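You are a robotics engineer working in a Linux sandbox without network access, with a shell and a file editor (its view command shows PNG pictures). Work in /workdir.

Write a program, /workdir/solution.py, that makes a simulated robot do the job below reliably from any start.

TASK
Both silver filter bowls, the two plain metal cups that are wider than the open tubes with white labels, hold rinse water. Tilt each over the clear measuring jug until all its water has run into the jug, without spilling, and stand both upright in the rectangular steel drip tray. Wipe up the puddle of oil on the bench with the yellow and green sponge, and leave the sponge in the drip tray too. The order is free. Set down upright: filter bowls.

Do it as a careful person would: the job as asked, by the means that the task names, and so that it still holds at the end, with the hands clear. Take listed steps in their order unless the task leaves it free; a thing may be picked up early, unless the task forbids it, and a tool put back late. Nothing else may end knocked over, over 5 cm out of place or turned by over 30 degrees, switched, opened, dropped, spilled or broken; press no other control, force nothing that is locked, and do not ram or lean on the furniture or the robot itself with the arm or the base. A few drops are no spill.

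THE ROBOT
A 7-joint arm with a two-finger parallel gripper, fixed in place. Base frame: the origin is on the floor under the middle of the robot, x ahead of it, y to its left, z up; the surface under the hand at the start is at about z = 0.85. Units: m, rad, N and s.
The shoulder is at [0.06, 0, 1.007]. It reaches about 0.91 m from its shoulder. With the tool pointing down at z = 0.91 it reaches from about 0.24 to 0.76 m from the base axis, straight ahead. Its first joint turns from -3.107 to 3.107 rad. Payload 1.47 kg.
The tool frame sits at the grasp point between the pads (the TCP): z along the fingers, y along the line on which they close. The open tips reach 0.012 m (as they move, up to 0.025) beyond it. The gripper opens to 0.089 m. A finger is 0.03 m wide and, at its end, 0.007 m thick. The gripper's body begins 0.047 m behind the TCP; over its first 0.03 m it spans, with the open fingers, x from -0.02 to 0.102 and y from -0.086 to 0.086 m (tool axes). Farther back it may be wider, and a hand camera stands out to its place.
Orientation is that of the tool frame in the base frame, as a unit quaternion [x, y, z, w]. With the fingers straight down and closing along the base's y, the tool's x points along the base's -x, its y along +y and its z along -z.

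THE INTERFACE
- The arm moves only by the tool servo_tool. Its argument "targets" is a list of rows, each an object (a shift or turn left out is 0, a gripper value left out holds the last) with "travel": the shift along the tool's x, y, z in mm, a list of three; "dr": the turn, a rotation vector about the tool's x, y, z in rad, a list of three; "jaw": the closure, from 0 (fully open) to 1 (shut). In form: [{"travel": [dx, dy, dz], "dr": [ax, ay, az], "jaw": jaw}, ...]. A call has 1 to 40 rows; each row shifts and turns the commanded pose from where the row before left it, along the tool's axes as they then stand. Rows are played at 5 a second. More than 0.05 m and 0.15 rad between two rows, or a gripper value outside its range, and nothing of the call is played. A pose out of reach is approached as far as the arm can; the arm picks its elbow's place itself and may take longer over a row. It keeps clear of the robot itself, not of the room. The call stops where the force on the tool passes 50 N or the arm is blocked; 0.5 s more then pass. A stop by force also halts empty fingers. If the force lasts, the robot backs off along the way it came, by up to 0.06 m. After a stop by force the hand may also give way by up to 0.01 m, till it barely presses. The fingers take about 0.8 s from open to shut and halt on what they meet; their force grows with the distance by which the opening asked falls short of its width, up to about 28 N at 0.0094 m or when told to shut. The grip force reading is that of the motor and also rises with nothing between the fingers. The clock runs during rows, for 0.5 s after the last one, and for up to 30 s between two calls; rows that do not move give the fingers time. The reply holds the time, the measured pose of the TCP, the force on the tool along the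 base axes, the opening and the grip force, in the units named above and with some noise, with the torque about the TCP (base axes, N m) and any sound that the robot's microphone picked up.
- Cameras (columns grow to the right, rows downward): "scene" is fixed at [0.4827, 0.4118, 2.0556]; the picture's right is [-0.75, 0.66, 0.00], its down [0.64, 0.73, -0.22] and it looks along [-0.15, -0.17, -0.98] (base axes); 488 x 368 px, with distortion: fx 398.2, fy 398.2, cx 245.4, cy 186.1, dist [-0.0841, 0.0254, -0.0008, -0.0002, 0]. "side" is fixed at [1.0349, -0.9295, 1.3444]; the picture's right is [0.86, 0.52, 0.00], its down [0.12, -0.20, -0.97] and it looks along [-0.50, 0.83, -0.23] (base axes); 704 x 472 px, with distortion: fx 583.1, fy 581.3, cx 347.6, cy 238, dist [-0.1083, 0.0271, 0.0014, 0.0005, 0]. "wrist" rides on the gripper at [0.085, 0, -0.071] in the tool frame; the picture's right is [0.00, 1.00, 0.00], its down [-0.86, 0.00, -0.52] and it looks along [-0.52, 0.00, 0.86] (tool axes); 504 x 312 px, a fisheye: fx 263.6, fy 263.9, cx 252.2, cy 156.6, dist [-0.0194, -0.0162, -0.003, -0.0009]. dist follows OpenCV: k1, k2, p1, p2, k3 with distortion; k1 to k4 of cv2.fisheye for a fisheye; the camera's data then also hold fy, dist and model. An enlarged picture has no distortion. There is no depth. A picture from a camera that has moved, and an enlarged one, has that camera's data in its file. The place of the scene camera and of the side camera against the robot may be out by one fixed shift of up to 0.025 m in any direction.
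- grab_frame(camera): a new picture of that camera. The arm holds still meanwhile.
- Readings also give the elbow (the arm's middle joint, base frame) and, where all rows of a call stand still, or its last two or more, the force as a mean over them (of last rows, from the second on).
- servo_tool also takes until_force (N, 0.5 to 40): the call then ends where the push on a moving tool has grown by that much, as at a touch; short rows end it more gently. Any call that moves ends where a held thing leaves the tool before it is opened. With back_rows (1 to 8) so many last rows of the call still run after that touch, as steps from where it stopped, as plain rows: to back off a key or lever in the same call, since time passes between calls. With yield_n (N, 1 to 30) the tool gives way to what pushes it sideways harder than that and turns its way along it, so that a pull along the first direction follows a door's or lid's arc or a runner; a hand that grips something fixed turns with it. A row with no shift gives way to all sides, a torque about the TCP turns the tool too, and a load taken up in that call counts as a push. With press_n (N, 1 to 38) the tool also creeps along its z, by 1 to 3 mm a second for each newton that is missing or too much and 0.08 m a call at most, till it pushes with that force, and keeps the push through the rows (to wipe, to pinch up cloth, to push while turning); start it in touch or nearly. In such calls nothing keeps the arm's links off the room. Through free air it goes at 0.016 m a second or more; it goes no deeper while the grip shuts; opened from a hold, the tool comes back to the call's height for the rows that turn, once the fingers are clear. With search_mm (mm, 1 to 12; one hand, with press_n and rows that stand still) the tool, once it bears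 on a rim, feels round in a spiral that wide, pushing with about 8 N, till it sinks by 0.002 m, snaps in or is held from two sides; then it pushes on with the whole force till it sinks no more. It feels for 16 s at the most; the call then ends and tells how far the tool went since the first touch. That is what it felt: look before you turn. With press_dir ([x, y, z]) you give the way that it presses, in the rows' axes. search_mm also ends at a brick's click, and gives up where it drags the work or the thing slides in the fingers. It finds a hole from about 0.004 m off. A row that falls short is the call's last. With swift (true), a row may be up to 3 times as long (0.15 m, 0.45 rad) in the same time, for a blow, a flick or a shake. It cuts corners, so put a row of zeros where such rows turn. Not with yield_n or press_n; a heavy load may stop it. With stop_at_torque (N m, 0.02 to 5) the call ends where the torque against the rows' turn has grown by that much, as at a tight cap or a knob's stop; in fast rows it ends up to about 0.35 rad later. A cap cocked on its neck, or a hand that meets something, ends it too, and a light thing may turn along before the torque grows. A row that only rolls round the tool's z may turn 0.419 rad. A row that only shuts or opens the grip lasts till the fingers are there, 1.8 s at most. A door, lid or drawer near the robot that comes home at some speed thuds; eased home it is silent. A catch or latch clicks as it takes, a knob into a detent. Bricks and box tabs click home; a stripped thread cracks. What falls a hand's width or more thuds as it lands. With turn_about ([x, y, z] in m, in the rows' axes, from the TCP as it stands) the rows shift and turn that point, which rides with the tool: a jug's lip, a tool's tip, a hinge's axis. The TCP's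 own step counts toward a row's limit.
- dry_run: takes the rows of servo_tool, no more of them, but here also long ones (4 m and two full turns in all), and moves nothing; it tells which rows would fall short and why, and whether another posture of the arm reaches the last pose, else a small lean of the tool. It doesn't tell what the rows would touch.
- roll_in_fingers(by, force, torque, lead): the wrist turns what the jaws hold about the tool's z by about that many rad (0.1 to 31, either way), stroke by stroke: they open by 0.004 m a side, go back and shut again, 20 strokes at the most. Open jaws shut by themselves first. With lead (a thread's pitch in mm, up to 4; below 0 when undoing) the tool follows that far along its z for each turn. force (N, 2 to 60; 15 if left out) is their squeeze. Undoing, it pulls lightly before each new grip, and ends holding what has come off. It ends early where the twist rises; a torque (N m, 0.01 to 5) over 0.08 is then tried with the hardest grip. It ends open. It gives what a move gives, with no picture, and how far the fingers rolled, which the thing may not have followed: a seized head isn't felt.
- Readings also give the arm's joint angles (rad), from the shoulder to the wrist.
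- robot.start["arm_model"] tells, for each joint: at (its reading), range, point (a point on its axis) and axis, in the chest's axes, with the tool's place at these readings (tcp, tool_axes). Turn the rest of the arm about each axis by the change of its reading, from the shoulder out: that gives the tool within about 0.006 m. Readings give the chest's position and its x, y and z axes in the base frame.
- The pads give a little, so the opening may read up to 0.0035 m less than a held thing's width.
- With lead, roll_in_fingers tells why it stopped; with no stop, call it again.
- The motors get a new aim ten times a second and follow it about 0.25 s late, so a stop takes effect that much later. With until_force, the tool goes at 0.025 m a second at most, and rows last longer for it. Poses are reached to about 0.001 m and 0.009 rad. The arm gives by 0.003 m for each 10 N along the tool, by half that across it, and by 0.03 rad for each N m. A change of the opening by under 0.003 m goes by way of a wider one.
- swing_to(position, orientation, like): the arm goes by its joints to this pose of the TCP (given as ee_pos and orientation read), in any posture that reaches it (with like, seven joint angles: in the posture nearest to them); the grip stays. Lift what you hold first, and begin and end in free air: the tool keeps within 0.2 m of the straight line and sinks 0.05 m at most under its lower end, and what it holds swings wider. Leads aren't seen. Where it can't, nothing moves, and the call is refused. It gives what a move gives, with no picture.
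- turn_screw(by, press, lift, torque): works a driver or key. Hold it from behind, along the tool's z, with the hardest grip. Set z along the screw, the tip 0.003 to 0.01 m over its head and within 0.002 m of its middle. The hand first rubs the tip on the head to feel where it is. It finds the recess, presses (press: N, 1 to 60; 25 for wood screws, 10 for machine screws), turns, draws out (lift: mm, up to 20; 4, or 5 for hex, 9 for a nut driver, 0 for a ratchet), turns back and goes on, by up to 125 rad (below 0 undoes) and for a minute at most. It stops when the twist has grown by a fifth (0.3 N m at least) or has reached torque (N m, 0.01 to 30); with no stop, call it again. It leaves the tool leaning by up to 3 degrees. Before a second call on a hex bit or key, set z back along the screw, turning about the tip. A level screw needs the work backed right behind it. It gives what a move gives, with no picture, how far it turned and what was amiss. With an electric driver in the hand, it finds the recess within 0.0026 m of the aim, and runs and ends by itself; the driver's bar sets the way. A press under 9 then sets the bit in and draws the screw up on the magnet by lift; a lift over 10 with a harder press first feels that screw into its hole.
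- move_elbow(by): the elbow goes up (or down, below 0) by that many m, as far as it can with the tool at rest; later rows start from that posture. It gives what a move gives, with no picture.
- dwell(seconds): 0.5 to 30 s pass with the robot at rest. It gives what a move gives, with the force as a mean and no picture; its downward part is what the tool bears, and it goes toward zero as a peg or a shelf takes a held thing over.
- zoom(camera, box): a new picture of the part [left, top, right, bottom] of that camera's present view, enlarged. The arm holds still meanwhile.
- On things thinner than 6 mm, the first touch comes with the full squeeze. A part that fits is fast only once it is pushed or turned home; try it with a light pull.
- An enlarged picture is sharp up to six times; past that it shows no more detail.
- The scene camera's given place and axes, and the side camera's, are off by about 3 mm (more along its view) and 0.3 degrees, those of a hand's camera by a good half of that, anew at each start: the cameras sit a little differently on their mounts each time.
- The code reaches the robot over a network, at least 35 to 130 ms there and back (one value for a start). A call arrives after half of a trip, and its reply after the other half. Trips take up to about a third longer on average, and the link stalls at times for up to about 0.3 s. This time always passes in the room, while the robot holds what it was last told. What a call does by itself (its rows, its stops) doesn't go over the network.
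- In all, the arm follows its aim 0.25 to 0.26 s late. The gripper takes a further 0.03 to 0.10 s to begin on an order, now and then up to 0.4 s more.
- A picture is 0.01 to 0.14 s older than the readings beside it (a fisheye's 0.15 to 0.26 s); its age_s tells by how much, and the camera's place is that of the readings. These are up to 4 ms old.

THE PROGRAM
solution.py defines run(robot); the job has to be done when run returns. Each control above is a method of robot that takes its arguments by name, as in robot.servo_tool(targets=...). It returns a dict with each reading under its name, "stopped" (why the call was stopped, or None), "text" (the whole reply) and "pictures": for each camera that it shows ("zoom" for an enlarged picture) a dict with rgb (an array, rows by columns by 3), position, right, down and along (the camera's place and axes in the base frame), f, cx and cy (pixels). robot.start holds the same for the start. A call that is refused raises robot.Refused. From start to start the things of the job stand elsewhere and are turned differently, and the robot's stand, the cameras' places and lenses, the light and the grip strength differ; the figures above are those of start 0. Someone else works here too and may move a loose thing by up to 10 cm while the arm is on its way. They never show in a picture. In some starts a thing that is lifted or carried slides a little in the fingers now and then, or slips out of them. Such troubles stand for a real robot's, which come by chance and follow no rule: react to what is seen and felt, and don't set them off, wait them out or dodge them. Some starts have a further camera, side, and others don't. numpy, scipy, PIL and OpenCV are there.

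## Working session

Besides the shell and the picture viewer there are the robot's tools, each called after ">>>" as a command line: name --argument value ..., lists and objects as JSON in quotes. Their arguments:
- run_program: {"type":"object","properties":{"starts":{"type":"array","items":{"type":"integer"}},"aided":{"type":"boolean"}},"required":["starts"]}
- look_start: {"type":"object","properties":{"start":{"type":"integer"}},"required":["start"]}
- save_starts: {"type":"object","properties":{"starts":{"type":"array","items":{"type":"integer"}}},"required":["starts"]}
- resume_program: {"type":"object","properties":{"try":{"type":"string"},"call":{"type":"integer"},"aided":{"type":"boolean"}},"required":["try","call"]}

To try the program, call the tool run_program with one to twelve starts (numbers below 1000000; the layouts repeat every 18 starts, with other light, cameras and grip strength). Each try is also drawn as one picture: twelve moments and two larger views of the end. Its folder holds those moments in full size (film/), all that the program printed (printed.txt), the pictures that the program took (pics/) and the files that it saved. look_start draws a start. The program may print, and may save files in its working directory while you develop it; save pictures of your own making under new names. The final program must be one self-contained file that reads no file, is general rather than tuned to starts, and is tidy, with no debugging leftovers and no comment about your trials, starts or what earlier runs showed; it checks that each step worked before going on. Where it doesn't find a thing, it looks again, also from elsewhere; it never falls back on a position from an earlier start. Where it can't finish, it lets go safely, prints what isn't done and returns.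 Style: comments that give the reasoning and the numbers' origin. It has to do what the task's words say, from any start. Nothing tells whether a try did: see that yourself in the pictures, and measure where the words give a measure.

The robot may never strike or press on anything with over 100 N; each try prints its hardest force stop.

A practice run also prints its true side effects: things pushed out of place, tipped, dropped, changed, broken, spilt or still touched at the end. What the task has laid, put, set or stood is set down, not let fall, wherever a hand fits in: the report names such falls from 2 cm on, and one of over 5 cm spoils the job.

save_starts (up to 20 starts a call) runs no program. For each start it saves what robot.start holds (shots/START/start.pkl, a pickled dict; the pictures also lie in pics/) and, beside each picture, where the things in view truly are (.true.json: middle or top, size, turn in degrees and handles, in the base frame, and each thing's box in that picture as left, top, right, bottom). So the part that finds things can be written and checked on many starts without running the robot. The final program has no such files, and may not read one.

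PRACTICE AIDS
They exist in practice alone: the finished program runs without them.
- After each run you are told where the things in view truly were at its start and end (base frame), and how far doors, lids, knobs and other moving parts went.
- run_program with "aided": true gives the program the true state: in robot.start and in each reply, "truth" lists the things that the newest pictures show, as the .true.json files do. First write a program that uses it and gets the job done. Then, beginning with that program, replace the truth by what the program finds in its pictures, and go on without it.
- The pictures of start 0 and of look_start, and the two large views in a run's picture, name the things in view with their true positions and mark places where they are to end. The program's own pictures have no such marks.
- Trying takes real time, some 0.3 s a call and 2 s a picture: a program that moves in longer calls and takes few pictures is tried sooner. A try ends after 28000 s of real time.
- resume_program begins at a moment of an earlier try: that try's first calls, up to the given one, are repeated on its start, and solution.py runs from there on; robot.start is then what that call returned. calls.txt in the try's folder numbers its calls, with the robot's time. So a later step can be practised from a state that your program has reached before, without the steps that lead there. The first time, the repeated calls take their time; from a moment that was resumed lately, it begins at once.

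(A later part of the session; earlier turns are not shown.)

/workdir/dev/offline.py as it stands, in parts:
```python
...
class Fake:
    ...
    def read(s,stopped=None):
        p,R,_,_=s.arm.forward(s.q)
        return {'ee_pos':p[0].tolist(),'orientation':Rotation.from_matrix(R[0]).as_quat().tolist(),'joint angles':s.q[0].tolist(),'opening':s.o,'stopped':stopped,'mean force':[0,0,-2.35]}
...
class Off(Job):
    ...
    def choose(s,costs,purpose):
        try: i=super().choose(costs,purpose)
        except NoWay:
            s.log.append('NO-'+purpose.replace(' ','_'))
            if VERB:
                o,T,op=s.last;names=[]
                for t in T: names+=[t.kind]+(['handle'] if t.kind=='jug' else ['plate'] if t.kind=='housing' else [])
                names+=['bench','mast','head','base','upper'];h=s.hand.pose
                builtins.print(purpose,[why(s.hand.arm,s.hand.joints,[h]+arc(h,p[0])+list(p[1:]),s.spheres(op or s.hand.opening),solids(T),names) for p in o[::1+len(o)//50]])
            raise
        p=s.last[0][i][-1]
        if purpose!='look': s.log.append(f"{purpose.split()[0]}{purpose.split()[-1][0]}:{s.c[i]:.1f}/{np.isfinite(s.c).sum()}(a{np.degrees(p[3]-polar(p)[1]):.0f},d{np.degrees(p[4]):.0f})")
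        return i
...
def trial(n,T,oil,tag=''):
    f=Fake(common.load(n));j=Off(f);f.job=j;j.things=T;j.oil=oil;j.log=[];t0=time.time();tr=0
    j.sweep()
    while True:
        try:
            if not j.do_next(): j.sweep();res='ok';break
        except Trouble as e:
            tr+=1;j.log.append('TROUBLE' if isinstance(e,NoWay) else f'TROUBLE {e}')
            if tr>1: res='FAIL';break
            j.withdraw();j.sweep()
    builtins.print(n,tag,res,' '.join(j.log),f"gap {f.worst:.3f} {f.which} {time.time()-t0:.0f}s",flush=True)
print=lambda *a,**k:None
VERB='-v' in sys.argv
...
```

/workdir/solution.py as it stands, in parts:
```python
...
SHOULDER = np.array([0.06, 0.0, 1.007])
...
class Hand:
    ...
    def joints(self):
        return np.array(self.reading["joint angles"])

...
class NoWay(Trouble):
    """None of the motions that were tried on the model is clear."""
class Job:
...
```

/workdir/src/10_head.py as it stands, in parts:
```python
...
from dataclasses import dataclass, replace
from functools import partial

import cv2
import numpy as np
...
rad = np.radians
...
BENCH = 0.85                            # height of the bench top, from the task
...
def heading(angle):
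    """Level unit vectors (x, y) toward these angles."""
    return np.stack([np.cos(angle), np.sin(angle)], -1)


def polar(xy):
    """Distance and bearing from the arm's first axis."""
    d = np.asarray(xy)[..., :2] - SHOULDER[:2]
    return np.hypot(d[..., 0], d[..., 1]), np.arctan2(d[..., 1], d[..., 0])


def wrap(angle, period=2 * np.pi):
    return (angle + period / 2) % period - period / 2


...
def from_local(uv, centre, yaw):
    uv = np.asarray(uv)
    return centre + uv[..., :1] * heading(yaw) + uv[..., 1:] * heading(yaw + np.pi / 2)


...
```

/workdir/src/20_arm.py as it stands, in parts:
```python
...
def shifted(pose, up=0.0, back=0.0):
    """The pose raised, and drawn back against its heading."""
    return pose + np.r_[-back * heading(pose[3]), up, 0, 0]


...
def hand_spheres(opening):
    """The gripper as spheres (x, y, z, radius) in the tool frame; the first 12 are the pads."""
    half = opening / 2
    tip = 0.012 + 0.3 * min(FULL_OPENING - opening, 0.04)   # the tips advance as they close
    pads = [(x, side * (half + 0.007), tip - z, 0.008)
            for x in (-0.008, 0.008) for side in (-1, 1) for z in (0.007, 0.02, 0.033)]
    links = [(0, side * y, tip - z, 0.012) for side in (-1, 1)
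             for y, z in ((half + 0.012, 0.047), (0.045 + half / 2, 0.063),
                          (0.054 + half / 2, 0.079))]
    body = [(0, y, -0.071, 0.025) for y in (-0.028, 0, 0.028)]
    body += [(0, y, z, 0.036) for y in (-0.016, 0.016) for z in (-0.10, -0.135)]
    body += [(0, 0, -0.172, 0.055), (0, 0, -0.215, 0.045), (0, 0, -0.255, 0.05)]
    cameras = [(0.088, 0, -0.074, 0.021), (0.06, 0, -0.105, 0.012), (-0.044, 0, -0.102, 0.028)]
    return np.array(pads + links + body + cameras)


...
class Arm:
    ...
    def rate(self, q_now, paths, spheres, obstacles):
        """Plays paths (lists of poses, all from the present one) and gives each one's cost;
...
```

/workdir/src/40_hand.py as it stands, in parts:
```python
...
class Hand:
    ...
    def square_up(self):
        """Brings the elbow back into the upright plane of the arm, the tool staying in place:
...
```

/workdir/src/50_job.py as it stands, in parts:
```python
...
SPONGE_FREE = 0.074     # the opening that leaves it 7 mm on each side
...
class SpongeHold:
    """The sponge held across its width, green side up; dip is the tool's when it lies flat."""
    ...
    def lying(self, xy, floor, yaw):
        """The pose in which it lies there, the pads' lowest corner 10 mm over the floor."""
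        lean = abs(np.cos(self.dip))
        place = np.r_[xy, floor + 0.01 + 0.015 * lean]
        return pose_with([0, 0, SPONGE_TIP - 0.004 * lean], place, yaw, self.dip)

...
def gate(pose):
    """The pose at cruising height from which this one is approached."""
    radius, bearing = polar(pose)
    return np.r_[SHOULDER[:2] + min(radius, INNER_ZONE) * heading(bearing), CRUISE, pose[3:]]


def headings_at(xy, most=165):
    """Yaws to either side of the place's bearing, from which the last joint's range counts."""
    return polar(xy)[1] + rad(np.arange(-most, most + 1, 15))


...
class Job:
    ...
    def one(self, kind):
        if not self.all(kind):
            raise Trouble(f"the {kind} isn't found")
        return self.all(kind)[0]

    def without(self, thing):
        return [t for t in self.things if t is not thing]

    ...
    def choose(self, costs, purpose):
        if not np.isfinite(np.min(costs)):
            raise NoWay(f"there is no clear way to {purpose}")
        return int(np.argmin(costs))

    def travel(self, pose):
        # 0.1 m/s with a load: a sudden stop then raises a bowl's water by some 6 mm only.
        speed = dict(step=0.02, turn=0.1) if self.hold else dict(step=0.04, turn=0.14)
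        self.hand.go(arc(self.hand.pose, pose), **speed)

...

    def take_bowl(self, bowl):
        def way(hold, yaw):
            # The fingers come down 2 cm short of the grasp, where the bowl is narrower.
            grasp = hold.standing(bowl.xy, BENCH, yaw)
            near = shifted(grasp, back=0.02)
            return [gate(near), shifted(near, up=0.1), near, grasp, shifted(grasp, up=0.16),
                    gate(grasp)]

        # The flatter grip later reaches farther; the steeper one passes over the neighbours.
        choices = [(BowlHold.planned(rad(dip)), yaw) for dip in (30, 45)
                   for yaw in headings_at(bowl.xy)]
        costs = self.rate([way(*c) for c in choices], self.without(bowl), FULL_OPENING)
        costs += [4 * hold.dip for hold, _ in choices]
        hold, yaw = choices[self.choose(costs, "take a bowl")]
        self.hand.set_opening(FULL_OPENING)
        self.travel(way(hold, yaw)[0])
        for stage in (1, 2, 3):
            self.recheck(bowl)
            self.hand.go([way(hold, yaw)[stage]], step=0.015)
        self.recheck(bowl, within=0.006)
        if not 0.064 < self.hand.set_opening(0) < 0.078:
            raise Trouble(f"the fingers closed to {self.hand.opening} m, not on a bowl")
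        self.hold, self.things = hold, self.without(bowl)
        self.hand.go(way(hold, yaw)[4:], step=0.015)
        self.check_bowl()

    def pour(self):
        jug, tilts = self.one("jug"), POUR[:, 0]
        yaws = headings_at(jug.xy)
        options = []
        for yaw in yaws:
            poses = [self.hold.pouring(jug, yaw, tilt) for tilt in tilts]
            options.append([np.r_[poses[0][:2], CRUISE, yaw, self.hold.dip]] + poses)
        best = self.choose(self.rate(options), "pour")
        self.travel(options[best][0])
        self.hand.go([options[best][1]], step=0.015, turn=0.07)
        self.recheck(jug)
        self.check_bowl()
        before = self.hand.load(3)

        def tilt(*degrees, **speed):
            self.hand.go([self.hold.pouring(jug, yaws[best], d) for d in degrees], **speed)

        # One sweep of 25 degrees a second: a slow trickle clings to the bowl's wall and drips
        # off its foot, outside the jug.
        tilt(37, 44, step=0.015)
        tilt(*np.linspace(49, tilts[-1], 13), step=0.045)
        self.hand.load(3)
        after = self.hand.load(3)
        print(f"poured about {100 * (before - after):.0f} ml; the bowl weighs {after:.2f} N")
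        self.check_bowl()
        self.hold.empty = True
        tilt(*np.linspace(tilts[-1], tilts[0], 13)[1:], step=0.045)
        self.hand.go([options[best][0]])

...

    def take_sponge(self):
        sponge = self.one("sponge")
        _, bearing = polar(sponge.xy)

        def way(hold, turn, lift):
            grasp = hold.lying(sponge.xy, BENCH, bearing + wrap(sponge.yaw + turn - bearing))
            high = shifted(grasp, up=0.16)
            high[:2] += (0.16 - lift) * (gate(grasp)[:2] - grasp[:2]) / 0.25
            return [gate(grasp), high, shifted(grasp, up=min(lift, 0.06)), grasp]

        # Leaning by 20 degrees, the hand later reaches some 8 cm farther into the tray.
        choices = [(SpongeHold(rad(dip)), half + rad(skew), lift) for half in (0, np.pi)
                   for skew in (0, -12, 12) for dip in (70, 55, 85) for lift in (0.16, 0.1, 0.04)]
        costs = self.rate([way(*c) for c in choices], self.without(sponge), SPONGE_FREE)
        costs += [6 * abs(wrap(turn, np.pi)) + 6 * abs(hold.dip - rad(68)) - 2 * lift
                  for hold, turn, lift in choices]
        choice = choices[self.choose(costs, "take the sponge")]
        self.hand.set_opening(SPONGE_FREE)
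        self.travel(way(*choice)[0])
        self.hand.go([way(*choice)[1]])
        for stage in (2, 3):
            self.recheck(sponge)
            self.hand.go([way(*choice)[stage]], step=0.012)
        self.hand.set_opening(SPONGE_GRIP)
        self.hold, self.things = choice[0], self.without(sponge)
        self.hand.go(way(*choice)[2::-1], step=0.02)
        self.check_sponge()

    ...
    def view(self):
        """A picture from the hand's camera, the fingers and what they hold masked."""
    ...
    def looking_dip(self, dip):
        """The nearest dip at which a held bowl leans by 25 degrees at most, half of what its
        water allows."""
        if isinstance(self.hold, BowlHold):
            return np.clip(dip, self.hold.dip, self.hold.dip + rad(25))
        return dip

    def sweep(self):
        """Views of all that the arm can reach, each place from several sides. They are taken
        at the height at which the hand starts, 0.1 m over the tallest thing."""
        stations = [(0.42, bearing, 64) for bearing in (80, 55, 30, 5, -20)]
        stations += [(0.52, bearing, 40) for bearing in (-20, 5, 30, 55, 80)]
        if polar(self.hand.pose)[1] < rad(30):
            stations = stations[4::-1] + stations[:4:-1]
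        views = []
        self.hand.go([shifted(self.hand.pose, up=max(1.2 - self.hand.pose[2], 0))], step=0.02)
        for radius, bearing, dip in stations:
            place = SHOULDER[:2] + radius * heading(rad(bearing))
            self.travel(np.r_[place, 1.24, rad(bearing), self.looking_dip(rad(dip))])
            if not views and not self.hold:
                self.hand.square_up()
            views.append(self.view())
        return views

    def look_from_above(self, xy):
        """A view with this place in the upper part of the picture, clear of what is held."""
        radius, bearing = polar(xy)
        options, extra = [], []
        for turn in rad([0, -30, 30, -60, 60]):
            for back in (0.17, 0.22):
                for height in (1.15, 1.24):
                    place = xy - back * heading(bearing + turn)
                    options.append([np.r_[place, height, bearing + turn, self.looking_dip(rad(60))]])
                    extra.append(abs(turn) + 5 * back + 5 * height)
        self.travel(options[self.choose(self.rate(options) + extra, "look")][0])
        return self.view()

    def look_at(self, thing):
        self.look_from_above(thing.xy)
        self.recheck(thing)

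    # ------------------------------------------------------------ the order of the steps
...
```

View /workdir/dev/m.png

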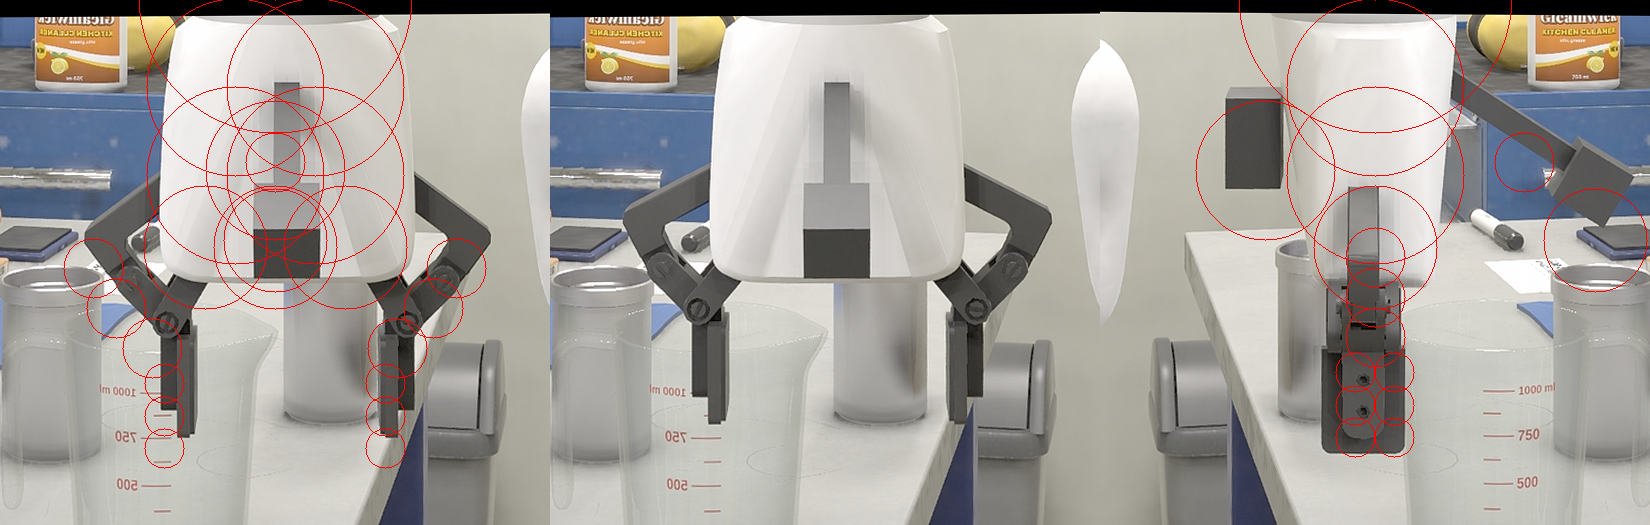

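```bash
cd /workdir && python - <<'EOF'
s=open('src/20_arm.py').read()
s=s.replace("side * (half + 0.007), tip - z, 0.008)","side * (half + 0.006), tip - z, 0.007)").replace("for z in (0.007, 0.02, 0.033)]","for z in (0.007, 0.022, 0.038)]")
s=s.replace("((half + 0.012, 0.047),","((half + 0.009, 0.05),")
open('src/20_arm.py','w').write(s)
s=open('src/50_job.py').read()
a=s.index("    def take_sponge");b=s.index("        choice = choices[self.choose(costs, \"take the sponge\")]")
s=s[:a]+'''    def take_sponge(self):
        sponge = self.one("sponge")
        self.look_at(sponge)
        _, bearing = polar(sponge.xy)

        def way(hold, turn, aside, lift):
            yaw = bearing + wrap(sponge.yaw + turn - bearing)
            grasp = hold.lying(from_local([0, aside], sponge.xy, yaw), BENCH, yaw)
            high = shifted(grasp, up=0.16)
            high[:2] += (0.16 - lift) * (gate(grasp)[:2] - grasp[:2]) / 0.25
            return [gate(grasp), high, shifted(grasp, up=min(lift, 0.06)), grasp]

        # Leaning by 20 degrees, the hand later reaches some 8 cm farther into the tray. Set
        # aside, one finger keeps close to the sponge, where a neighbour leaves little room.
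        choices = list(product([SpongeHold(rad(dip)) for dip in (70, 55, 85)],
                               rad([0, -12, 12, 180, 168, 192]), (0, -0.006, 0.006),
                               (0.16, 0.1, 0.04)))
        costs = self.rate([way(*c) for c in choices], self.without(sponge), SPONGE_FREE)
        costs += [6 * abs(hold.dip - rad(68)) + 6 * abs(wrap(turn, np.pi)) + 200 * abs(aside)
                  - 2 * lift for hold, turn, aside, lift in choices]
'''+s[b:]
s=s.replace('''    def take_bowl(self, bowl):
''','''    def take_bowl(self, bowl):
        self.look_at(bowl)

''')
s=s.replace('''        yaws = headings_at(jug.xy)
''','''        self.look_at(jug)
        yaws = headings_at(jug.xy)
''')
a=s.index("        stations = [(0.42, bearing, 64)");b=s.index("        if polar(self.hand.pose)[1] < rad(30)")
s=s[:a]+'''        # Radius, bearing and dip; farther out on the right, lest the elbow meet the mast.
        stations = [(0.4, 80, 64), (0.4, 55, 64), (0.42, 30, 64), (0.47, 5, 64), (0.52, -20, 64),
                    (0.58, -20, 42), (0.54, 5, 40), (0.52, 30, 40), (0.5, 55, 40), (0.5, 80, 40)]
'''+s[b:]
a=s.index("        radius, bearing = polar(xy)\n        options, extra = [], []");b=s.index("    def look_at(self, thing)")
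s=s[:a]+'''        radius, bearing = polar(xy)
        options, extra = [], []
        for turn, back, height in product(rad([0, -30, 30, -60, 60]), (0.17, 0.1, 0.03, 0.24),
                                          (1.16, 1.24)):
            place = xy - back * heading(bearing + turn)
            dip = np.arctan2(height - BENCH, back + 0.05) + rad(5)
            options.append([np.r_[place, height, bearing + turn, self.looking_dip(dip)]])
            extra.append(abs(turn) + 5 * abs(back - 0.15) + 5 * height
                         + 30 * max(0.36 - polar(place)[0], 0))
        self.travel(options[self.choose(self.rate(options) + extra, "look")][0])
        if not self.hold:
            self.hand.square_up()
        return self.view()

'''+s[b:]
open('src/50_job.py','w').write(s)
s=open('src/10_head.py').read()
open('src/10_head.py','w').write(s.replace("import partial\n","import partial\nfrom itertools import product\n"))
EOF
cd dev; export OMP_NUM_THREADS=1; (python offline.py $(seq 0 2 107) > o1.txt 2>&1 & python offline.py $(seq 1 2 107) > o2.txt 2>&1; wait); cat o1.txt o2.txt | grep -c " ok "; cat o1.txt o2.txt | grep -E "NO-|TROUB|Error|gap -" | sed -E 's/\(a[-0-9]+,d[0-9]+\)//g' | cut -c1-260
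```

```text
104
0  FAIL takes:0.2/99 wipew:2.8/6 layd:0.2/651 takeb:0.9/18 NO-pour TROUBLE NO-pour TROUBLE gap -0.049 (-4, 'TROUBLE') 4s
2  ok takeb:2.7/3 pourp:2.7/13 standb:1.9/535 takes:2.0/141 wipew:0.4/106 layd:2.9/99 takeb:0.4/17 pourp:2.3/9 standb:2.0/48 gap -0.005 (-4, '') 6s
4  ok takes:0.2/128 wipew:0.5/115 layd:0.2/254 takeb:0.2/14 pourp:2.3/7 standb:2.4/112 takeb:0.3/22 pourp:2.3/4 standb:2.7/54 gap -0.005 (-4, '') 6s
6  ok takes:1.1/111 wipew:0.5/104 layd:0.3/197 takeb:0.6/12 pourp:2.3/4 standb:2.9/117 takeb:0.2/28 pourp:2.3/4 standb:3.3/48 gap -0.004 (-4, 'standb:3.3/48') 6s
8  ok takes:0.2/97 wipew:0.5/108 layd:0.2/456 takeb:5.0/1 pourp:2.4/8 standb:2.3/149 takeb:0.2/15 pourp:2.3/9 standb:2.7/51 gap -0.009 (-4, '') 6s
10  ok takeb:0.3/25 pourp:2.4/6 standb:2.0/434 takes:0.8/93 wipew:0.4/83 layd:0.8/175 takeb:0.6/8 pourp:2.3/4 standb:3.9/12 gap -0.005 (-4, '') 6s
12  ok takes:3.3/48 wipew:0.4/80 layd:0.2/379 takeb:0.3/6 pourp:2.3/5 standb:2.4/136 takeb:0.2/18 pourp:2.3/5 standb:2.7/51 gap -0.005 (-4, 'standb:2.7/51') 6s
14  ok takes:0.3/75 wipew:0.4/60 layd:0.1/459 takeb:0.8/19 pourp:2.2/5 standb:2.3/81 takeb:0.1/18 pourp:2.3/4 standb:2.7/36 gap -0.004 (-4, 'standb:2.7/36') 5s
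16  ok takeb:0.3/21 pourp:2.3/11 standb:1.9/468 takes:0.2/162 wipew:0.5/114 layd:3.0/99 takeb:0.2/12 pourp:2.3/10 standb:2.0/35 gap -0.004 (-4, '') 6s
0 #18 sponge->[0.49 0.56] FAIL takes:1.6/72 wipew:2.8/6 layd:0.2/651 takeb:0.9/18 NO-pour TROUBLE NO-pour TROUBLE gap -0.049 (-4, 'TROUBLE') 3s
2 #20 sponge->[0.25 0.44] ok takeb:2.7/3 pourp:2.7/13 standb:1.9/535 takes:0.2/162 wipew:0.3/103 layd:2.9/102 takeb:0.4/13 pourp:2.3/9 standb:2.0/49 gap -0.005 (-4, '') 6s
4 #22 bowl->[0.22 0.45] ok takes:0.2/128 wipew:0.5/115 layd:0.2/254 takeb:0.2/14 pourp:2.3/7 standb:2.4/112 takeb:0.2/23 pourp:2.3/6 standb:2.7/54 gap -0.005 (-4, '') 6s
6 #24 jug->[ 0.52 -0.07] ok takes:1.1/111 wipew:0.5/104 layd:0.3/197 takeb:0.6/13 pourp:2.3/8 standb:2.9/108 takeb:0.2/28 pourp:2.3/8 standb:3.2/52 gap -0.004 (-4, 'standb:3.2/52') 6s
8 #26 sponge->[0.58 0.5 ] ok takes:0.2/62 wipew:0.5/107 layd:0.1/450 takeb:5.0/1 pourp:2.4/8 standb:2.3/149 takeb:0.2/15 pourp:2.3/9 standb:2.7/51 gap -0.009 (-4, '') 6s
10 #28 bowl->[0.47 0.21] ok takeb:0.3/10 pourp:2.4/6 standb:2.0/433 takes:0.8/93 wipew:0.4/83 layd:0.8/175 takeb:0.6/8 pourp:2.3/4 standb:3.9/12 gap -0.005 (-4, '') 6s
12 #30 bowl->[0.33 0.35] ok takes:3.3/42 wipew:0.4/80 layd:0.2/379 takeb:0.3/6 pourp:2.3/5 standb:2.4/136 takeb:0.3/31 pourp:2.3/5 standb:2.7/51 gap -0.005 (-4, 'standb:2.7/51') 5s
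14 #32 sponge->[0.66 0.51] ok takes:0.4/6 wipew:2.3/12 layd:0.2/317 takeb:0.8/19 pourp:2.2/5 standb:2.3/81 takeb:0.1/18 pourp:2.3/4 standb:2.7/36 gap -0.004 (-4, 'standb:2.7/36') 5s
16 #34 bowl->[0.32 0.25] ok takes:0.2/162 wipew:0.7/93 layd:0.1/488 takeb:1.2/11 pourp:2.4/9 standb:2.4/108 takeb:0.2/13 pourp:2.3/9 standb:2.7/31 gap -0.004 (-4, 'standb:2.7/31') 6s
0 #36 jug->[0.42 0.18] FAIL takes:0.2/99 NO-wipe TROUBLE NO-wipe TROUBLE gap 0.016 (-3, '') 1s
2 #38 jug->[0.43 0.02] ok takeb:2.5/3 pourp:2.7/10 standb:1.9/549 takes:2.0/141 wipew:0.7/112 layd:2.6/102 takeb:0.9/12 pourp:2.1/5 standb:1.9/45 gap -0.005 (-4, 'standb:1.9/45') 5s
4 #40 tray->[ 0.8  -0.22] ok takes:0.2/128 wipew:0.5/115 layd:0.3/106 takeb:0.2/14 pourp:2.3/7 standb:2.4/82 takeb:0.3/22 pourp:2.3/4 standb:2.7/40 gap -0.005 (-4, '') 6s
6 #42 bowl->[0.48 0.11] ok takeb:0.3/15 pourp:2.2/7 standb:2.0/416 takes:1.1/111 wipew:0.3/110 layd:2.7/69 takeb:0.2/28 pourp:2.3/4 standb:3.2/39 gap -0.004 (-4, '') 6s
8 #44 bowl->[0.21 0.24] ok takes:0.2/97 wipew:0.5/108 layd:0.2/456 takeb:4.8/2 pourp:2.4/8 standb:2.3/149 takeb:0.2/14 pourp:2.3/10 standb:2.7/51 gap -0.009 (-4, '') 6s
10 #46 tray->[ 0.72 -0.16] ok takeb:0.3/25 pourp:2.4/6 standb:1.9/513 takes:0.8/93 wipew:0.4/83 layd:0.8/193 takeb:0.6/8 pourp:2.3/4 standb:3.6/19 gap -0.005 (-4, '') 6s
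12 #48 bowl->[0.26 0.23] ok takes:3.3/48 wipew:0.4/80 layd:0.2/379 takeb:0.3/6 pourp:2.3/5 standb:2.4/136 takeb:0.2/17 pourp:2.3/6 standb:2.7/51 gap -0.005 (-4, 'standb:2.7/51') 6s
14 #50 bowl->[0.37 0.44] ok takes:0.3/75 wipew:0.6/85 layd:0.1/471 takeb:0.2/16 pourp:2.3/5 standb:2.3/123 takeb:0.2/22 pourp:2.3/6 standb:2.7/40 gap -0.004 (-4, 'standb:2.7/40') 6s
16 #52 sponge->[0.34 0.4 ] ok takeb:0.3/21 pourp:2.3/11 standb:1.9/468 takes:0.2/162 wipew:0.5/116 layd:3.0/99 takeb:0.2/13 pourp:2.3/9 standb:2.0/35 gap -0.004 (-4, '') 6s
0 #54 jug->[0.35 0.12] ok takes:0.2/99 wipew:1.0/94 layd:0.2/649 takeb:0.9/20 pourp:2.4/2 standb:3.5/92 takeb:0.1/19 pourp:2.2/8 standb:1.8/96 gap -0.009 (-4, 'standb:1.8/96') 5s
2 #56 jug->[0.44 0.02] ok takeb:2.5/3 pourp:2.8/10 standb:1.9/529 takes:2.0/141 wipew:0.7/109 layd:2.6/102 takeb:0.4/13 pourp:2.3/9 standb:2.0/52 gap -0.005 (-4, 'standb:2.0/52') 6s
4 #58 tray->[ 0.77 -0.26] ok takes:0.2/128 wipew:0.5/115 layd:0.2/133 takeb:0.2/14 pourp:2.4/7 standb:2.4/102 takeb:0.3/22 pourp:2.3/4 standb:2.7/56 gap -0.005 (-4, '') 6s
6 #60 bowl->[0.45 0.14] ok takeb:0.5/18 pourp:2.2/7 standb:2.0/412 takes:1.1/111 wipew:0.3/110 layd:2.7/69 takeb:0.2/28 pourp:2.3/4 standb:3.2/39 gap -0.004 (-4, '') 6s
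8 #62 tray->[ 0.72 -0.21] ok takes:0.2/97 wipew:0.5/108 layd:0.2/273 takeb:5.0/1 pourp:2.4/8 standb:2.3/136 takeb:0.2/15 pourp:2.3/9 standb:2.7/70 gap -0.009 (-4, '') 6s
10 #64 tray->[ 0.79 -0.13] ok takeb:0.3/25 pourp:2.4/6 standb:2.0/407 takes:0.8/93 wipew:0.4/83 layd:2.6/72 takeb:0.6/8 pourp:2.3/4 standb:2.1/42 gap -0.005 (-4, '') 6s
12 #66 sponge->[0.25 0.48] ok takes:0.2/162 wipew:0.6/80 layd:0.1/384 takeb:0.3/6 pourp:2.3/5 standb:2.4/136 takeb:0.2/18 pourp:2.3/5 standb:2.7/51 gap -0.005 (-4, '') 7s
14 #68 tray->[ 0.73 -0.05] ok takes:0.3/75 wipew:0.4/60 layd:0.1/329 takeb:0.8/19 pourp:2.2/5 standb:2.3/62 takeb:0.1/18 pourp:2.3/4 standb:2.7/28 gap -0.023 (-4, 'standb:2.7/28') 5s
16 #70 bowl->[0.11 0.43] ok takeb:0.3/21 pourp:2.3/11 standb:1.9/468 takes:0.2/162 wipew:0.5/114 layd:3.0/99 takeb:0.2/20 pourp:2.3/9 standb:2.0/35 gap -0.004 (-4, '') 6s
0 #72 sponge->[0.52 0.52] FAIL takes:0.2/72 wipew:2.8/6 layd:0.2/652 takeb:0.9/18 NO-pour TROUBLE NO-pour TROUBLE gap -0.049 (-4, 'TROUBLE') 3s
2 #74 bowl->[0.38 0.12] ok takes:2.0/141 wipew:0.3/103 layd:0.1/438 takeb:3.7/2 pourp:2.3/9 standb:2.3/134 takeb:0.4/13 pourp:2.3/9 standb:2.7/40 gap -0.005 (-4, '') 6s
4 #76 tray->[ 0.79 -0.2 ] ok takes:0.2/128 wipew:0.5/115 layd:0.2/129 takeb:0.2/14 pourp:2.3/7 standb:2.4/82 takeb:0.3/22 pourp:2.3/4 standb:2.7/34 gap -0.005 (-4, '') 6s
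6 #78 bowl->[0.25 0.26] ok takes:1.1/111 wipew:0.5/105 layd:0.3/197 takeb:0.6/12 pourp:2.3/4 standb:2.9/117 takeb:0.2/15 pourp:2.3/6 standb:3.3/48 gap -0.004 (-4, 'standb:3.3/48') 6s
8 #80 sponge->[0.57 0.49] ok takes:0.2/72 wipew:0.5/107 layd:0.1/450 takeb:5.0/1 pourp:2.4/8 standb:2.3/149 takeb:0.2/15 pourp:2.3/9 standb:2.7/51 gap -0.009 (-4, '') 5s
10 #82 bowl->[0.42 0.37] ok takes:0.5/66 wipew:0.4/105 layd:0.4/264 takeb:0.6/8 pourp:2.3/4 standb:2.0/129 takeb:0.3/29 pourp:2.5/5 standb:3.9/34 gap -0.005 (-4, 'standb:3.9/34') 6s
12 #84 bowl->[0.39 0.21] ok takes:3.3/48 wipew:0.5/77 layd:0.1/381 takeb:0.9/9 pourp:2.3/5 standb:2.4/136 takeb:0.2/18 pourp:2.3/5 standb:2.7/51 gap -0.005 (-4, '') 6s
14 #86 sponge->[0.65 0.5 ] ok takes:0.9/11 wipew:2.3/12 layd:0.2/317 takeb:0.8/19 pourp:2.2/5 standb:2.3/81 takeb:0.1/18 pourp:2.3/4 standb:2.7/36 gap -0.004 (-4, 'standb:2.7/36') 5s
16 #88 tray->[ 0.66 -0.16] ok takeb:0.3/21 pourp:2.3/11 standb:1.9/581 takes:0.2/162 wipew:0.5/114 layd:2.5/101 takeb:0.2/13 pourp:2.3/9 standb:2.0/56 gap -0.004 (-4, '') 6s
2 #92 tray->[ 0.66 -0.18] ok takeb:2.7/3 pourp:2.7/13 standb:1.9/588 takes:2.0/141 wipew:0.4/106 layd:2.6/102 takeb:0.4/17 pourp:2.3/9 standb:2.0/65 gap -0.005 (-4, '') 6s
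4 #94 bowl->[0.27 0.15] ok takes:0.2/128 wipew:0.5/115 layd:0.2/254 takeb:0.2/15 pourp:2.4/7 standb:2.4/112 takeb:0.3/22 pourp:2.3/4 standb:2.7/54 gap -0.005 (-4, '') 6s
6 #96 sponge->[0.47 0.35] ok takes:0.6/87 wipew:0.9/103 layd:0.3/201 takeb:0.6/12 pourp:2.3/4 standb:2.9/117 takeb:0.2/28 pourp:2.3/4 standb:3.3/48 gap -0.004 (-4, 'standb:3.3/48') 6s
8 #98 jug->[0.5  0.11] ok takes:0.2/97 wipew:0.6/61 layd:0.2/457 takeb:4.6/2 pourp:2.3/9 standb:2.4/144 takeb:0.3/14 pourp:2.3/9 standb:2.7/61 gap -0.009 (-4, '') 6s
10 #100 bowl->[0.38 0.35] ok takes:0.8/93 wipew:0.4/80 layd:0.1/294 takeb:0.6/8 pourp:2.3/4 standb:2.4/99 takeb:0.2/27 pourp:2.5/5 standb:2.7/29 gap -0.005 (-4, '') 6s
12 #102 tray->[ 0.76 -0.16] ok takes:3.3/48 wipew:0.4/80 layd:0.2/201 takeb:0.3/6 pourp:2.3/5 standb:2.4/126 takeb:0.2/18 pourp:2.3/5 standb:2.7/63 gap -0.005 (-4, '') 6s
14 #104 bowl->[0.38 0.43] ok takes:0.3/75 wipew:0.4/81 layd:0.1/459 takeb:0.2/17 pourp:2.3/6 standb:2.3/128 takeb:0.3/17 pourp:2.3/5 standb:2.7/40 gap -0.004 (-4, 'standb:2.7/40') 6s
16 #106 tray->[ 0.64 -0.12] ok takeb:0.3/21 pourp:2.3/11 standb:1.9/541 takes:0.2/162 wipew:0.5/114 layd:0.5/280 takeb:0.2/12 pourp:2.3/10 standb:3.5/29 gap -0.004 (-4, '') 6s
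1  ok takes:1.7/104 wipew:0.4/113 layd:0.2/293 takeb:0.4/13 pourp:2.3/7 standb:2.4/113 takeb:0.2/16 pourp:2.4/8 standb:2.7/51 gap -0.004 (-4, '') 6s
3  ok takeb:0.6/17 pourp:2.7/12 standb:1.9/440 takeb:0.2/16 pourp:2.3/9 standb:2.0/157 takes:1.3/153 wipew:0.4/119 layd:1.7/86 gap -0.005 (-4, 'layd:1.7/86') 6s
5  ok takes:0.2/108 wipew:0.3/66 layd:0.1/294 takeb:0.4/13 pourp:2.3/10 standb:2.4/140 takeb:0.3/12 pourp:2.3/10 standb:2.7/67 gap -0.005 (-4, 'standb:2.7/67') 6s
7  ok takes:0.3/113 wipew:0.4/101 layd:0.4/184 takeb:0.6/10 pourp:2.3/5 standb:2.4/118 takeb:0.2/15 pourp:2.3/5 standb:2.7/68 gap -0.005 (-4, 'standb:2.7/68') 6s
9  ok takeb:1.1/8 pourp:2.3/12 standb:2.0/527 takes:0.7/72 wipew:0.3/88 layd:0.5/188 takeb:0.7/11 pourp:2.4/12 standb:3.5/33 gap -0.005 (-4, '') 6s
11  ok takes:0.2/162 wipew:0.5/107 layd:0.1/457 takeb:0.2/14 pourp:2.3/11 standb:2.3/125 takeb:0.2/30 pourp:2.3/10 standb:2.9/31 gap -0.014 (-4, '') 6s
13  ok takeb:0.6/21 pourp:2.3/13 standb:2.0/480 takes:0.3/162 wipew:0.5/109 layd:2.5/82 takeb:0.2/24 pourp:2.3/10 standb:2.3/43 gap -0.012 (-4, '') 6s
15  ok takeb:1.7/8 pourp:2.3/8 standb:1.9/515 takes:0.1/93 wipew:0.5/86 layd:0.5/247 takeb:0.3/15 pourp:2.3/9 standb:3.5/31 gap -0.005 (-4, '') 6s
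17  ok takes:0.2/162 wipew:0.5/114 layd:0.2/435 takeb:3.8/2 pourp:2.3/9 standb:2.3/106 takeb:0.3/21 pourp:2.3/9 standb:3.9/25 gap -0.005 (-4, 'standb:3.9/25') 6s
1 #19 tray->[ 0.7  -0.15] ok takes:1.7/104 wipew:0.4/113 layd:0.1/374 takeb:0.4/13 pourp:2.3/7 standb:2.4/113 takeb:0.2/15 pourp:2.3/7 standb:2.7/44 gap -0.004 (-4, '') 6s
3 #21 jug->[ 0.44 -0.  ] ok takeb:0.6/22 pourp:2.7/12 standb:2.0/393 takeb:0.2/16 pourp:2.3/9 standb:2.0/125 takes:1.3/153 wipew:0.4/119 layd:1.7/80 gap -0.005 (-4, 'layd:1.7/80') 6s
5 #23 bowl->[0.3  0.28] ok takes:0.2/108 wipew:0.3/66 layd:0.1/294 takeb:0.4/17 pourp:2.3/10 standb:2.4/142 takeb:0.3/12 pourp:2.3/10 standb:2.7/67 gap -0.005 (-4, 'standb:2.7/67') 6s
7 #25 tray->[ 0.76 -0.19] ok takes:0.3/113 wipew:0.4/101 layd:0.2/209 takeb:0.6/10 pourp:2.3/5 standb:2.4/106 takeb:0.2/15 pourp:2.3/5 standb:2.7/52 gap -0.005 (-4, 'standb:2.7/52') 6s
9 #27 bowl->[0.58 0.2 ] ok takeb:0.3/17 pourp:2.3/11 standb:2.0/532 takes:0.7/72 wipew:0.3/88 layd:0.5/188 takeb:0.7/11 pourp:2.4/12 standb:3.5/33 gap -0.005 (-4, '') 6s
11 #29 sponge->[0.5  0.41] ok takes:0.2/159 wipew:0.4/107 layd:0.1/474 takeb:0.2/13 pourp:2.3/11 standb:2.3/122 takeb:0.2/30 pourp:2.3/9 standb:2.9/31 gap -0.014 (-4, '') 5s
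13 #31 tray->[ 0.75 -0.24] ok takeb:0.6/21 pourp:2.3/13 standb:2.0/492 takes:0.3/162 wipew:0.5/109 layd:2.6/77 takeb:0.2/21 pourp:2.3/9 standb:2.5/50 gap -0.012 (-4, '') 6s
15 #33 sponge->[0.66 0.4 ] ok takeb:1.7/8 pourp:2.3/8 standb:1.9/515 takes:0.2/59 wipew:0.5/86 layd:0.5/247 takeb:0.3/14 pourp:2.3/9 standb:3.5/31 gap -0.005 (-4, '') 5s
17 #35 bowl->[0.37 0.16] ok takes:0.2/162 wipew:0.6/111 layd:0.2/435 NO-take_a_bowl takeb:0.2/23 pourp:2.3/9 standb:2.3/107 takeb:3.9/1 pourp:2.5/5 standb:7.4/9 gap -0.005 (-4, 'standb:7.4/9') 5s
1 #37 bowl->[0.4  0.23] ok takeb:0.6/23 pourp:2.3/10 standb:1.9/514 takes:1.7/103 wipew:0.3/115 layd:2.5/88 takeb:0.2/14 pourp:2.3/7 standb:2.1/46 gap -0.004 (-4, '') 6s
3 #39 sponge->[0.31 0.4 ] ok takeb:0.6/17 pourp:2.7/12 standb:1.9/440 takeb:0.2/16 pourp:2.3/9 standb:2.0/157 takes:0.2/162 wipew:0.4/117 layd:1.7/86 gap -0.005 (-4, 'layd:1.7/86') 5s
5 #41 bowl->[0.19 0.37] ok takes:0.2/108 wipew:0.3/66 layd:0.1/294 takeb:0.4/13 pourp:2.3/10 standb:2.4/140 takeb:0.2/18 pourp:2.3/10 standb:2.7/67 gap -0.005 (-4, 'standb:2.7/67') 6s
7 #43 tray->[ 0.8  -0.22] ok takes:0.3/113 wipew:0.4/101 layd:0.4/112 takeb:0.6/9 pourp:2.3/5 standb:2.4/96 takeb:0.2/15 pourp:2.3/5 standb:2.7/57 gap -0.005 (-4, 'standb:2.7/57') 6s
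9 #45 sponge->[0.63 0.42] ok takeb:1.1/8 pourp:2.3/12 standb:2.0/527 takes:0.2/72 wipew:0.3/88 layd:0.5/188 takeb:1.3/8 pourp:2.7/12 standb:3.5/33 gap -0.005 (-4, '') 6s
11 #47 bowl->[0.3  0.22] ok takes:0.2/162 wipew:0.5/107 layd:0.1/457 takeb:0.3/13 pourp:2.3/10 standb:2.3/124 takeb:0.3/26 pourp:2.3/9 standb:2.9/31 gap -0.014 (-4, '') 6s
13 #49 bowl->[0.34 0.27] ok takes:0.3/162 wipew:0.6/105 layd:0.2/223 takeb:0.4/12 pourp:2.3/9 standb:2.4/111 takeb:0.2/21 pourp:2.3/9 standb:2.7/51 gap -0.012 (-4, '') 6s
15 #51 jug->[0.49 0.12] ok takeb:1.7/7 pourp:2.3/8 standb:1.9/558 takes:0.1/93 wipew:4.5/3 layd:2.5/98 takeb:0.3/13 pourp:2.3/9 standb:2.0/73 gap -0.005 (-4, '') 5s
17 #53 bowl->[0.1  0.48] ok takes:0.2/162 wipew:0.5/114 layd:0.2/435 takeb:3.8/2 pourp:2.3/9 standb:2.3/106 takeb:0.3/17 pourp:2.3/10 standb:3.8/25 gap -0.005 (-4, 'standb:3.8/25') 6s
1 #55 sponge->[0.55 0.53] ok takes:0.2/60 wipew:0.5/112 layd:0.2/292 takeb:0.4/13 pourp:2.3/7 standb:2.4/113 takeb:0.2/16 pourp:2.4/8 standb:2.7/51 gap -0.004 (-4, '') 6s
3 #57 bowl->[0.47 0.2 ] ok takeb:0.7/5 pourp:2.9/8 standb:1.8/632 takeb:0.2/16 pourp:2.3/9 standb:2.0/157 takes:1.3/153 wipew:0.4/119 layd:1.7/86 gap -0.005 (-4, 'layd:1.7/86') 6s
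5 #59 bowl->[0.2  0.37] ok takes:0.2/108 wipew:0.3/66 layd:0.1/294 takeb:0.4/13 pourp:2.3/10 standb:2.4/140 takeb:0.2/18 pourp:2.3/10 standb:2.7/67 gap -0.005 (-4, 'standb:2.7/67') 6s
7 #61 tray->[ 0.75 -0.31] ok takes:0.3/113 wipew:0.4/101 layd:0.3/128 takeb:0.6/7 pourp:2.3/5 standb:2.4/100 takeb:0.2/15 pourp:2.3/5 standb:2.7/62 gap -0.005 (-4, 'standb:2.7/62') 6s
9 #63 tray->[ 0.7  -0.12] ok takeb:1.1/8 pourp:2.3/12 standb:1.9/548 takes:0.7/72 wipew:0.3/88 layd:0.5/239 takeb:0.4/6 pourp:2.3/15 standb:3.5/38 gap -0.005 (-4, '') 6s
11 #65 bowl->[0.2  0.23] ok takes:0.2/162 wipew:0.5/107 layd:0.1/457 takeb:0.2/13 pourp:2.3/13 standb:2.3/120 takeb:0.2/30 pourp:2.3/9 standb:2.9/31 gap -0.014 (-4, '') 6s
13 #67 bowl->[0.21 0.33] ok takeb:0.3/22 pourp:2.4/14 standb:2.0/485 takes:0.3/162 wipew:0.5/109 layd:0.9/155 takeb:0.2/15 pourp:2.3/11 standb:3.6/18 gap -0.012 (-4, '') 6s
15 #69 bowl->[0.43 0.29] ok takeb:0.4/16 pourp:2.3/14 standb:1.9/583 takes:0.1/93 wipew:0.5/86 layd:0.5/247 takeb:0.3/15 pourp:2.3/9 standb:3.5/31 gap -0.005 (-4, '') 6s
17 #71 sponge->[0.37 0.41] ok takes:0.2/162 wipew:0.5/117 layd:0.1/429 takeb:3.8/2 pourp:2.3/9 standb:2.3/106 takeb:0.3/21 pourp:2.3/9 standb:3.9/25 gap -0.005 (-4, 'standb:3.9/25') 6s
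1 #73 sponge->[0.5  0.48] ok takes:0.1/99 wipew:0.5/112 layd:0.2/290 takeb:0.4/13 pourp:2.3/7 standb:2.4/113 takeb:0.2/16 pourp:2.4/8 standb:2.7/51 gap -0.004 (-4, '') 6s
3 #75 bowl->[0.23 0.29] ok takeb:0.6/17 pourp:2.7/12 standb:1.9/440 takes:1.3/153 wipew:0.4/119 layd:2.8/101 takeb:0.3/10 pourp:2.3/9 standb:2.0/41 gap -0.005 (-4, 'standb:2.0/41') 5s
5 #77 bowl->[0.24 0.29] ok takes:0.2/108 wipew:0.3/66 layd:0.1/294 takeb:0.3/11 pourp:2.3/10 standb:2.4/141 takeb:0.3/12 pourp:2.3/10 standb:2.7/67 gap -0.005 (-4, 'standb:2.7/67') 6s
9 #81 bowl->[0.58 0.19] ok takeb:0.3/13 pourp:2.3/10 standb:2.0/533 takes:0.7/72 wipew:0.3/88 layd:0.5/188 takeb:0.7/11 pourp:2.4/12 standb:3.5/33 gap -0.005 (-4, '') 6s
11 #83 bowl->[0.27 0.34] ok takes:0.2/162 wipew:0.5/107 layd:0.1/457 takeb:0.2/13 pourp:2.3/11 standb:2.3/125 takeb:0.2/20 pourp:2.3/10 standb:2.9/31 gap -0.014 (-4, '') 6s
13 #85 bowl->[0.19 0.34] ok takeb:0.3/22 pourp:2.4/14 standb:2.0/485 takes:0.3/162 wipew:0.5/109 layd:0.9/155 takeb:0.2/13 pourp:2.3/11 standb:3.6/18 gap -0.012 (-4, '') 6s
15 #87 bowl->[0.22 0.26] ok takeb:0.4/26 pourp:2.3/15 standb:1.9/581 takes:0.1/93 wipew:0.5/86 layd:0.5/247 takeb:0.2/14 pourp:2.3/9 standb:3.5/31 gap -0.005 (-4, '') 6s
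17 #89 sponge->[0.37 0.41] ok takes:0.2/162 wipew:0.4/115 layd:0.1/435 takeb:3.8/2 pourp:2.3/9 standb:2.3/106 takeb:0.3/21 pourp:2.3/9 standb:3.9/25 gap -0.005 (-4, 'standb:3.9/25') 6s
1 #91 bowl->[0.29 0.29] ok takes:1.7/104 wipew:0.8/109 layd:0.1/293 takeb:0.4/13 pourp:2.3/7 standb:2.4/113 takeb:0.2/19 pourp:2.4/8 standb:2.7/51 gap -0.004 (-4, '') 6s
3 #93 sponge->[0.19 0.46] ok takeb:0.6/17 pourp:2.7/12 standb:1.9/440 takeb:0.2/16 pourp:2.3/9 standb:2.0/157 takes:0.2/153 wipew:0.4/116 layd:1.6/85 gap -0.005 (-4, 'layd:1.6/85') 6s
5 #95 tray->[ 0.69 -0.17] ok takes:0.2/108 wipew:0.3/66 layd:0.1/372 takeb:0.4/13 pourp:2.3/10 standb:2.4/128 takeb:0.3/12 pourp:2.3/10 standb:2.7/44 gap -0.005 (-4, 'standb:2.7/44') 6s
7 #97 bowl->[0.41 0.21] ok takeb:0.3/21 pourp:2.3/5 standb:2.0/498 takes:0.3/113 wipew:0.4/103 layd:0.5/153 takeb:0.2/17 pourp:2.3/7 standb:3.5/34 gap -0.005 (-4, 'standb:3.5/34') 6s
9 #99 sponge->[0.55 0.38] ok takeb:1.1/8 pourp:2.3/12 standb:2.0/527 takes:0.1/99 wipew:0.3/88 layd:0.5/188 takeb:0.4/6 pourp:2.3/15 standb:3.5/34 gap -0.005 (-4, 'standb:3.5/34') 6s
11 #101 jug->[0.46 0.11] ok takes:0.2/162 wipew:1.9/22 layd:0.1/480 takeb:0.5/12 pourp:2.3/11 standb:2.3/148 takeb:0.2/30 pourp:2.3/9 standb:2.7/57 gap -0.014 (-4, '') 6s
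13 #103 tray->[ 0.84 -0.22] ok takeb:0.6/21 pourp:2.3/13 standb:2.3/153 takes:0.3/162 wipew:0.5/109 layd:3.0/18 takeb:0.2/21 pourp:2.3/9 standb:2.7/24 gap -0.012 (-4, '') 6s
15 #105 jug->[0.44 0.09] ok takeb:1.7/7 pourp:2.3/8 standb:1.9/566 takes:0.1/93 wipew:0.3/42 layd:2.5/99 takeb:0.9/11 pourp:2.3/9 standb:2.0/70 gap -0.005 (-4, '') 6s
17 #107 bowl->[0.34 0.23] ok takeb:0.5/11 pourp:2.3/15 standb:1.8/569 takes:0.2/162 wipew:0.5/114 layd:0.5/226 takeb:0.2/23 pourp:2.3/9 standb:4.7/16 gap -0.005 (-4, 'standb:4.7/16') 6s
```

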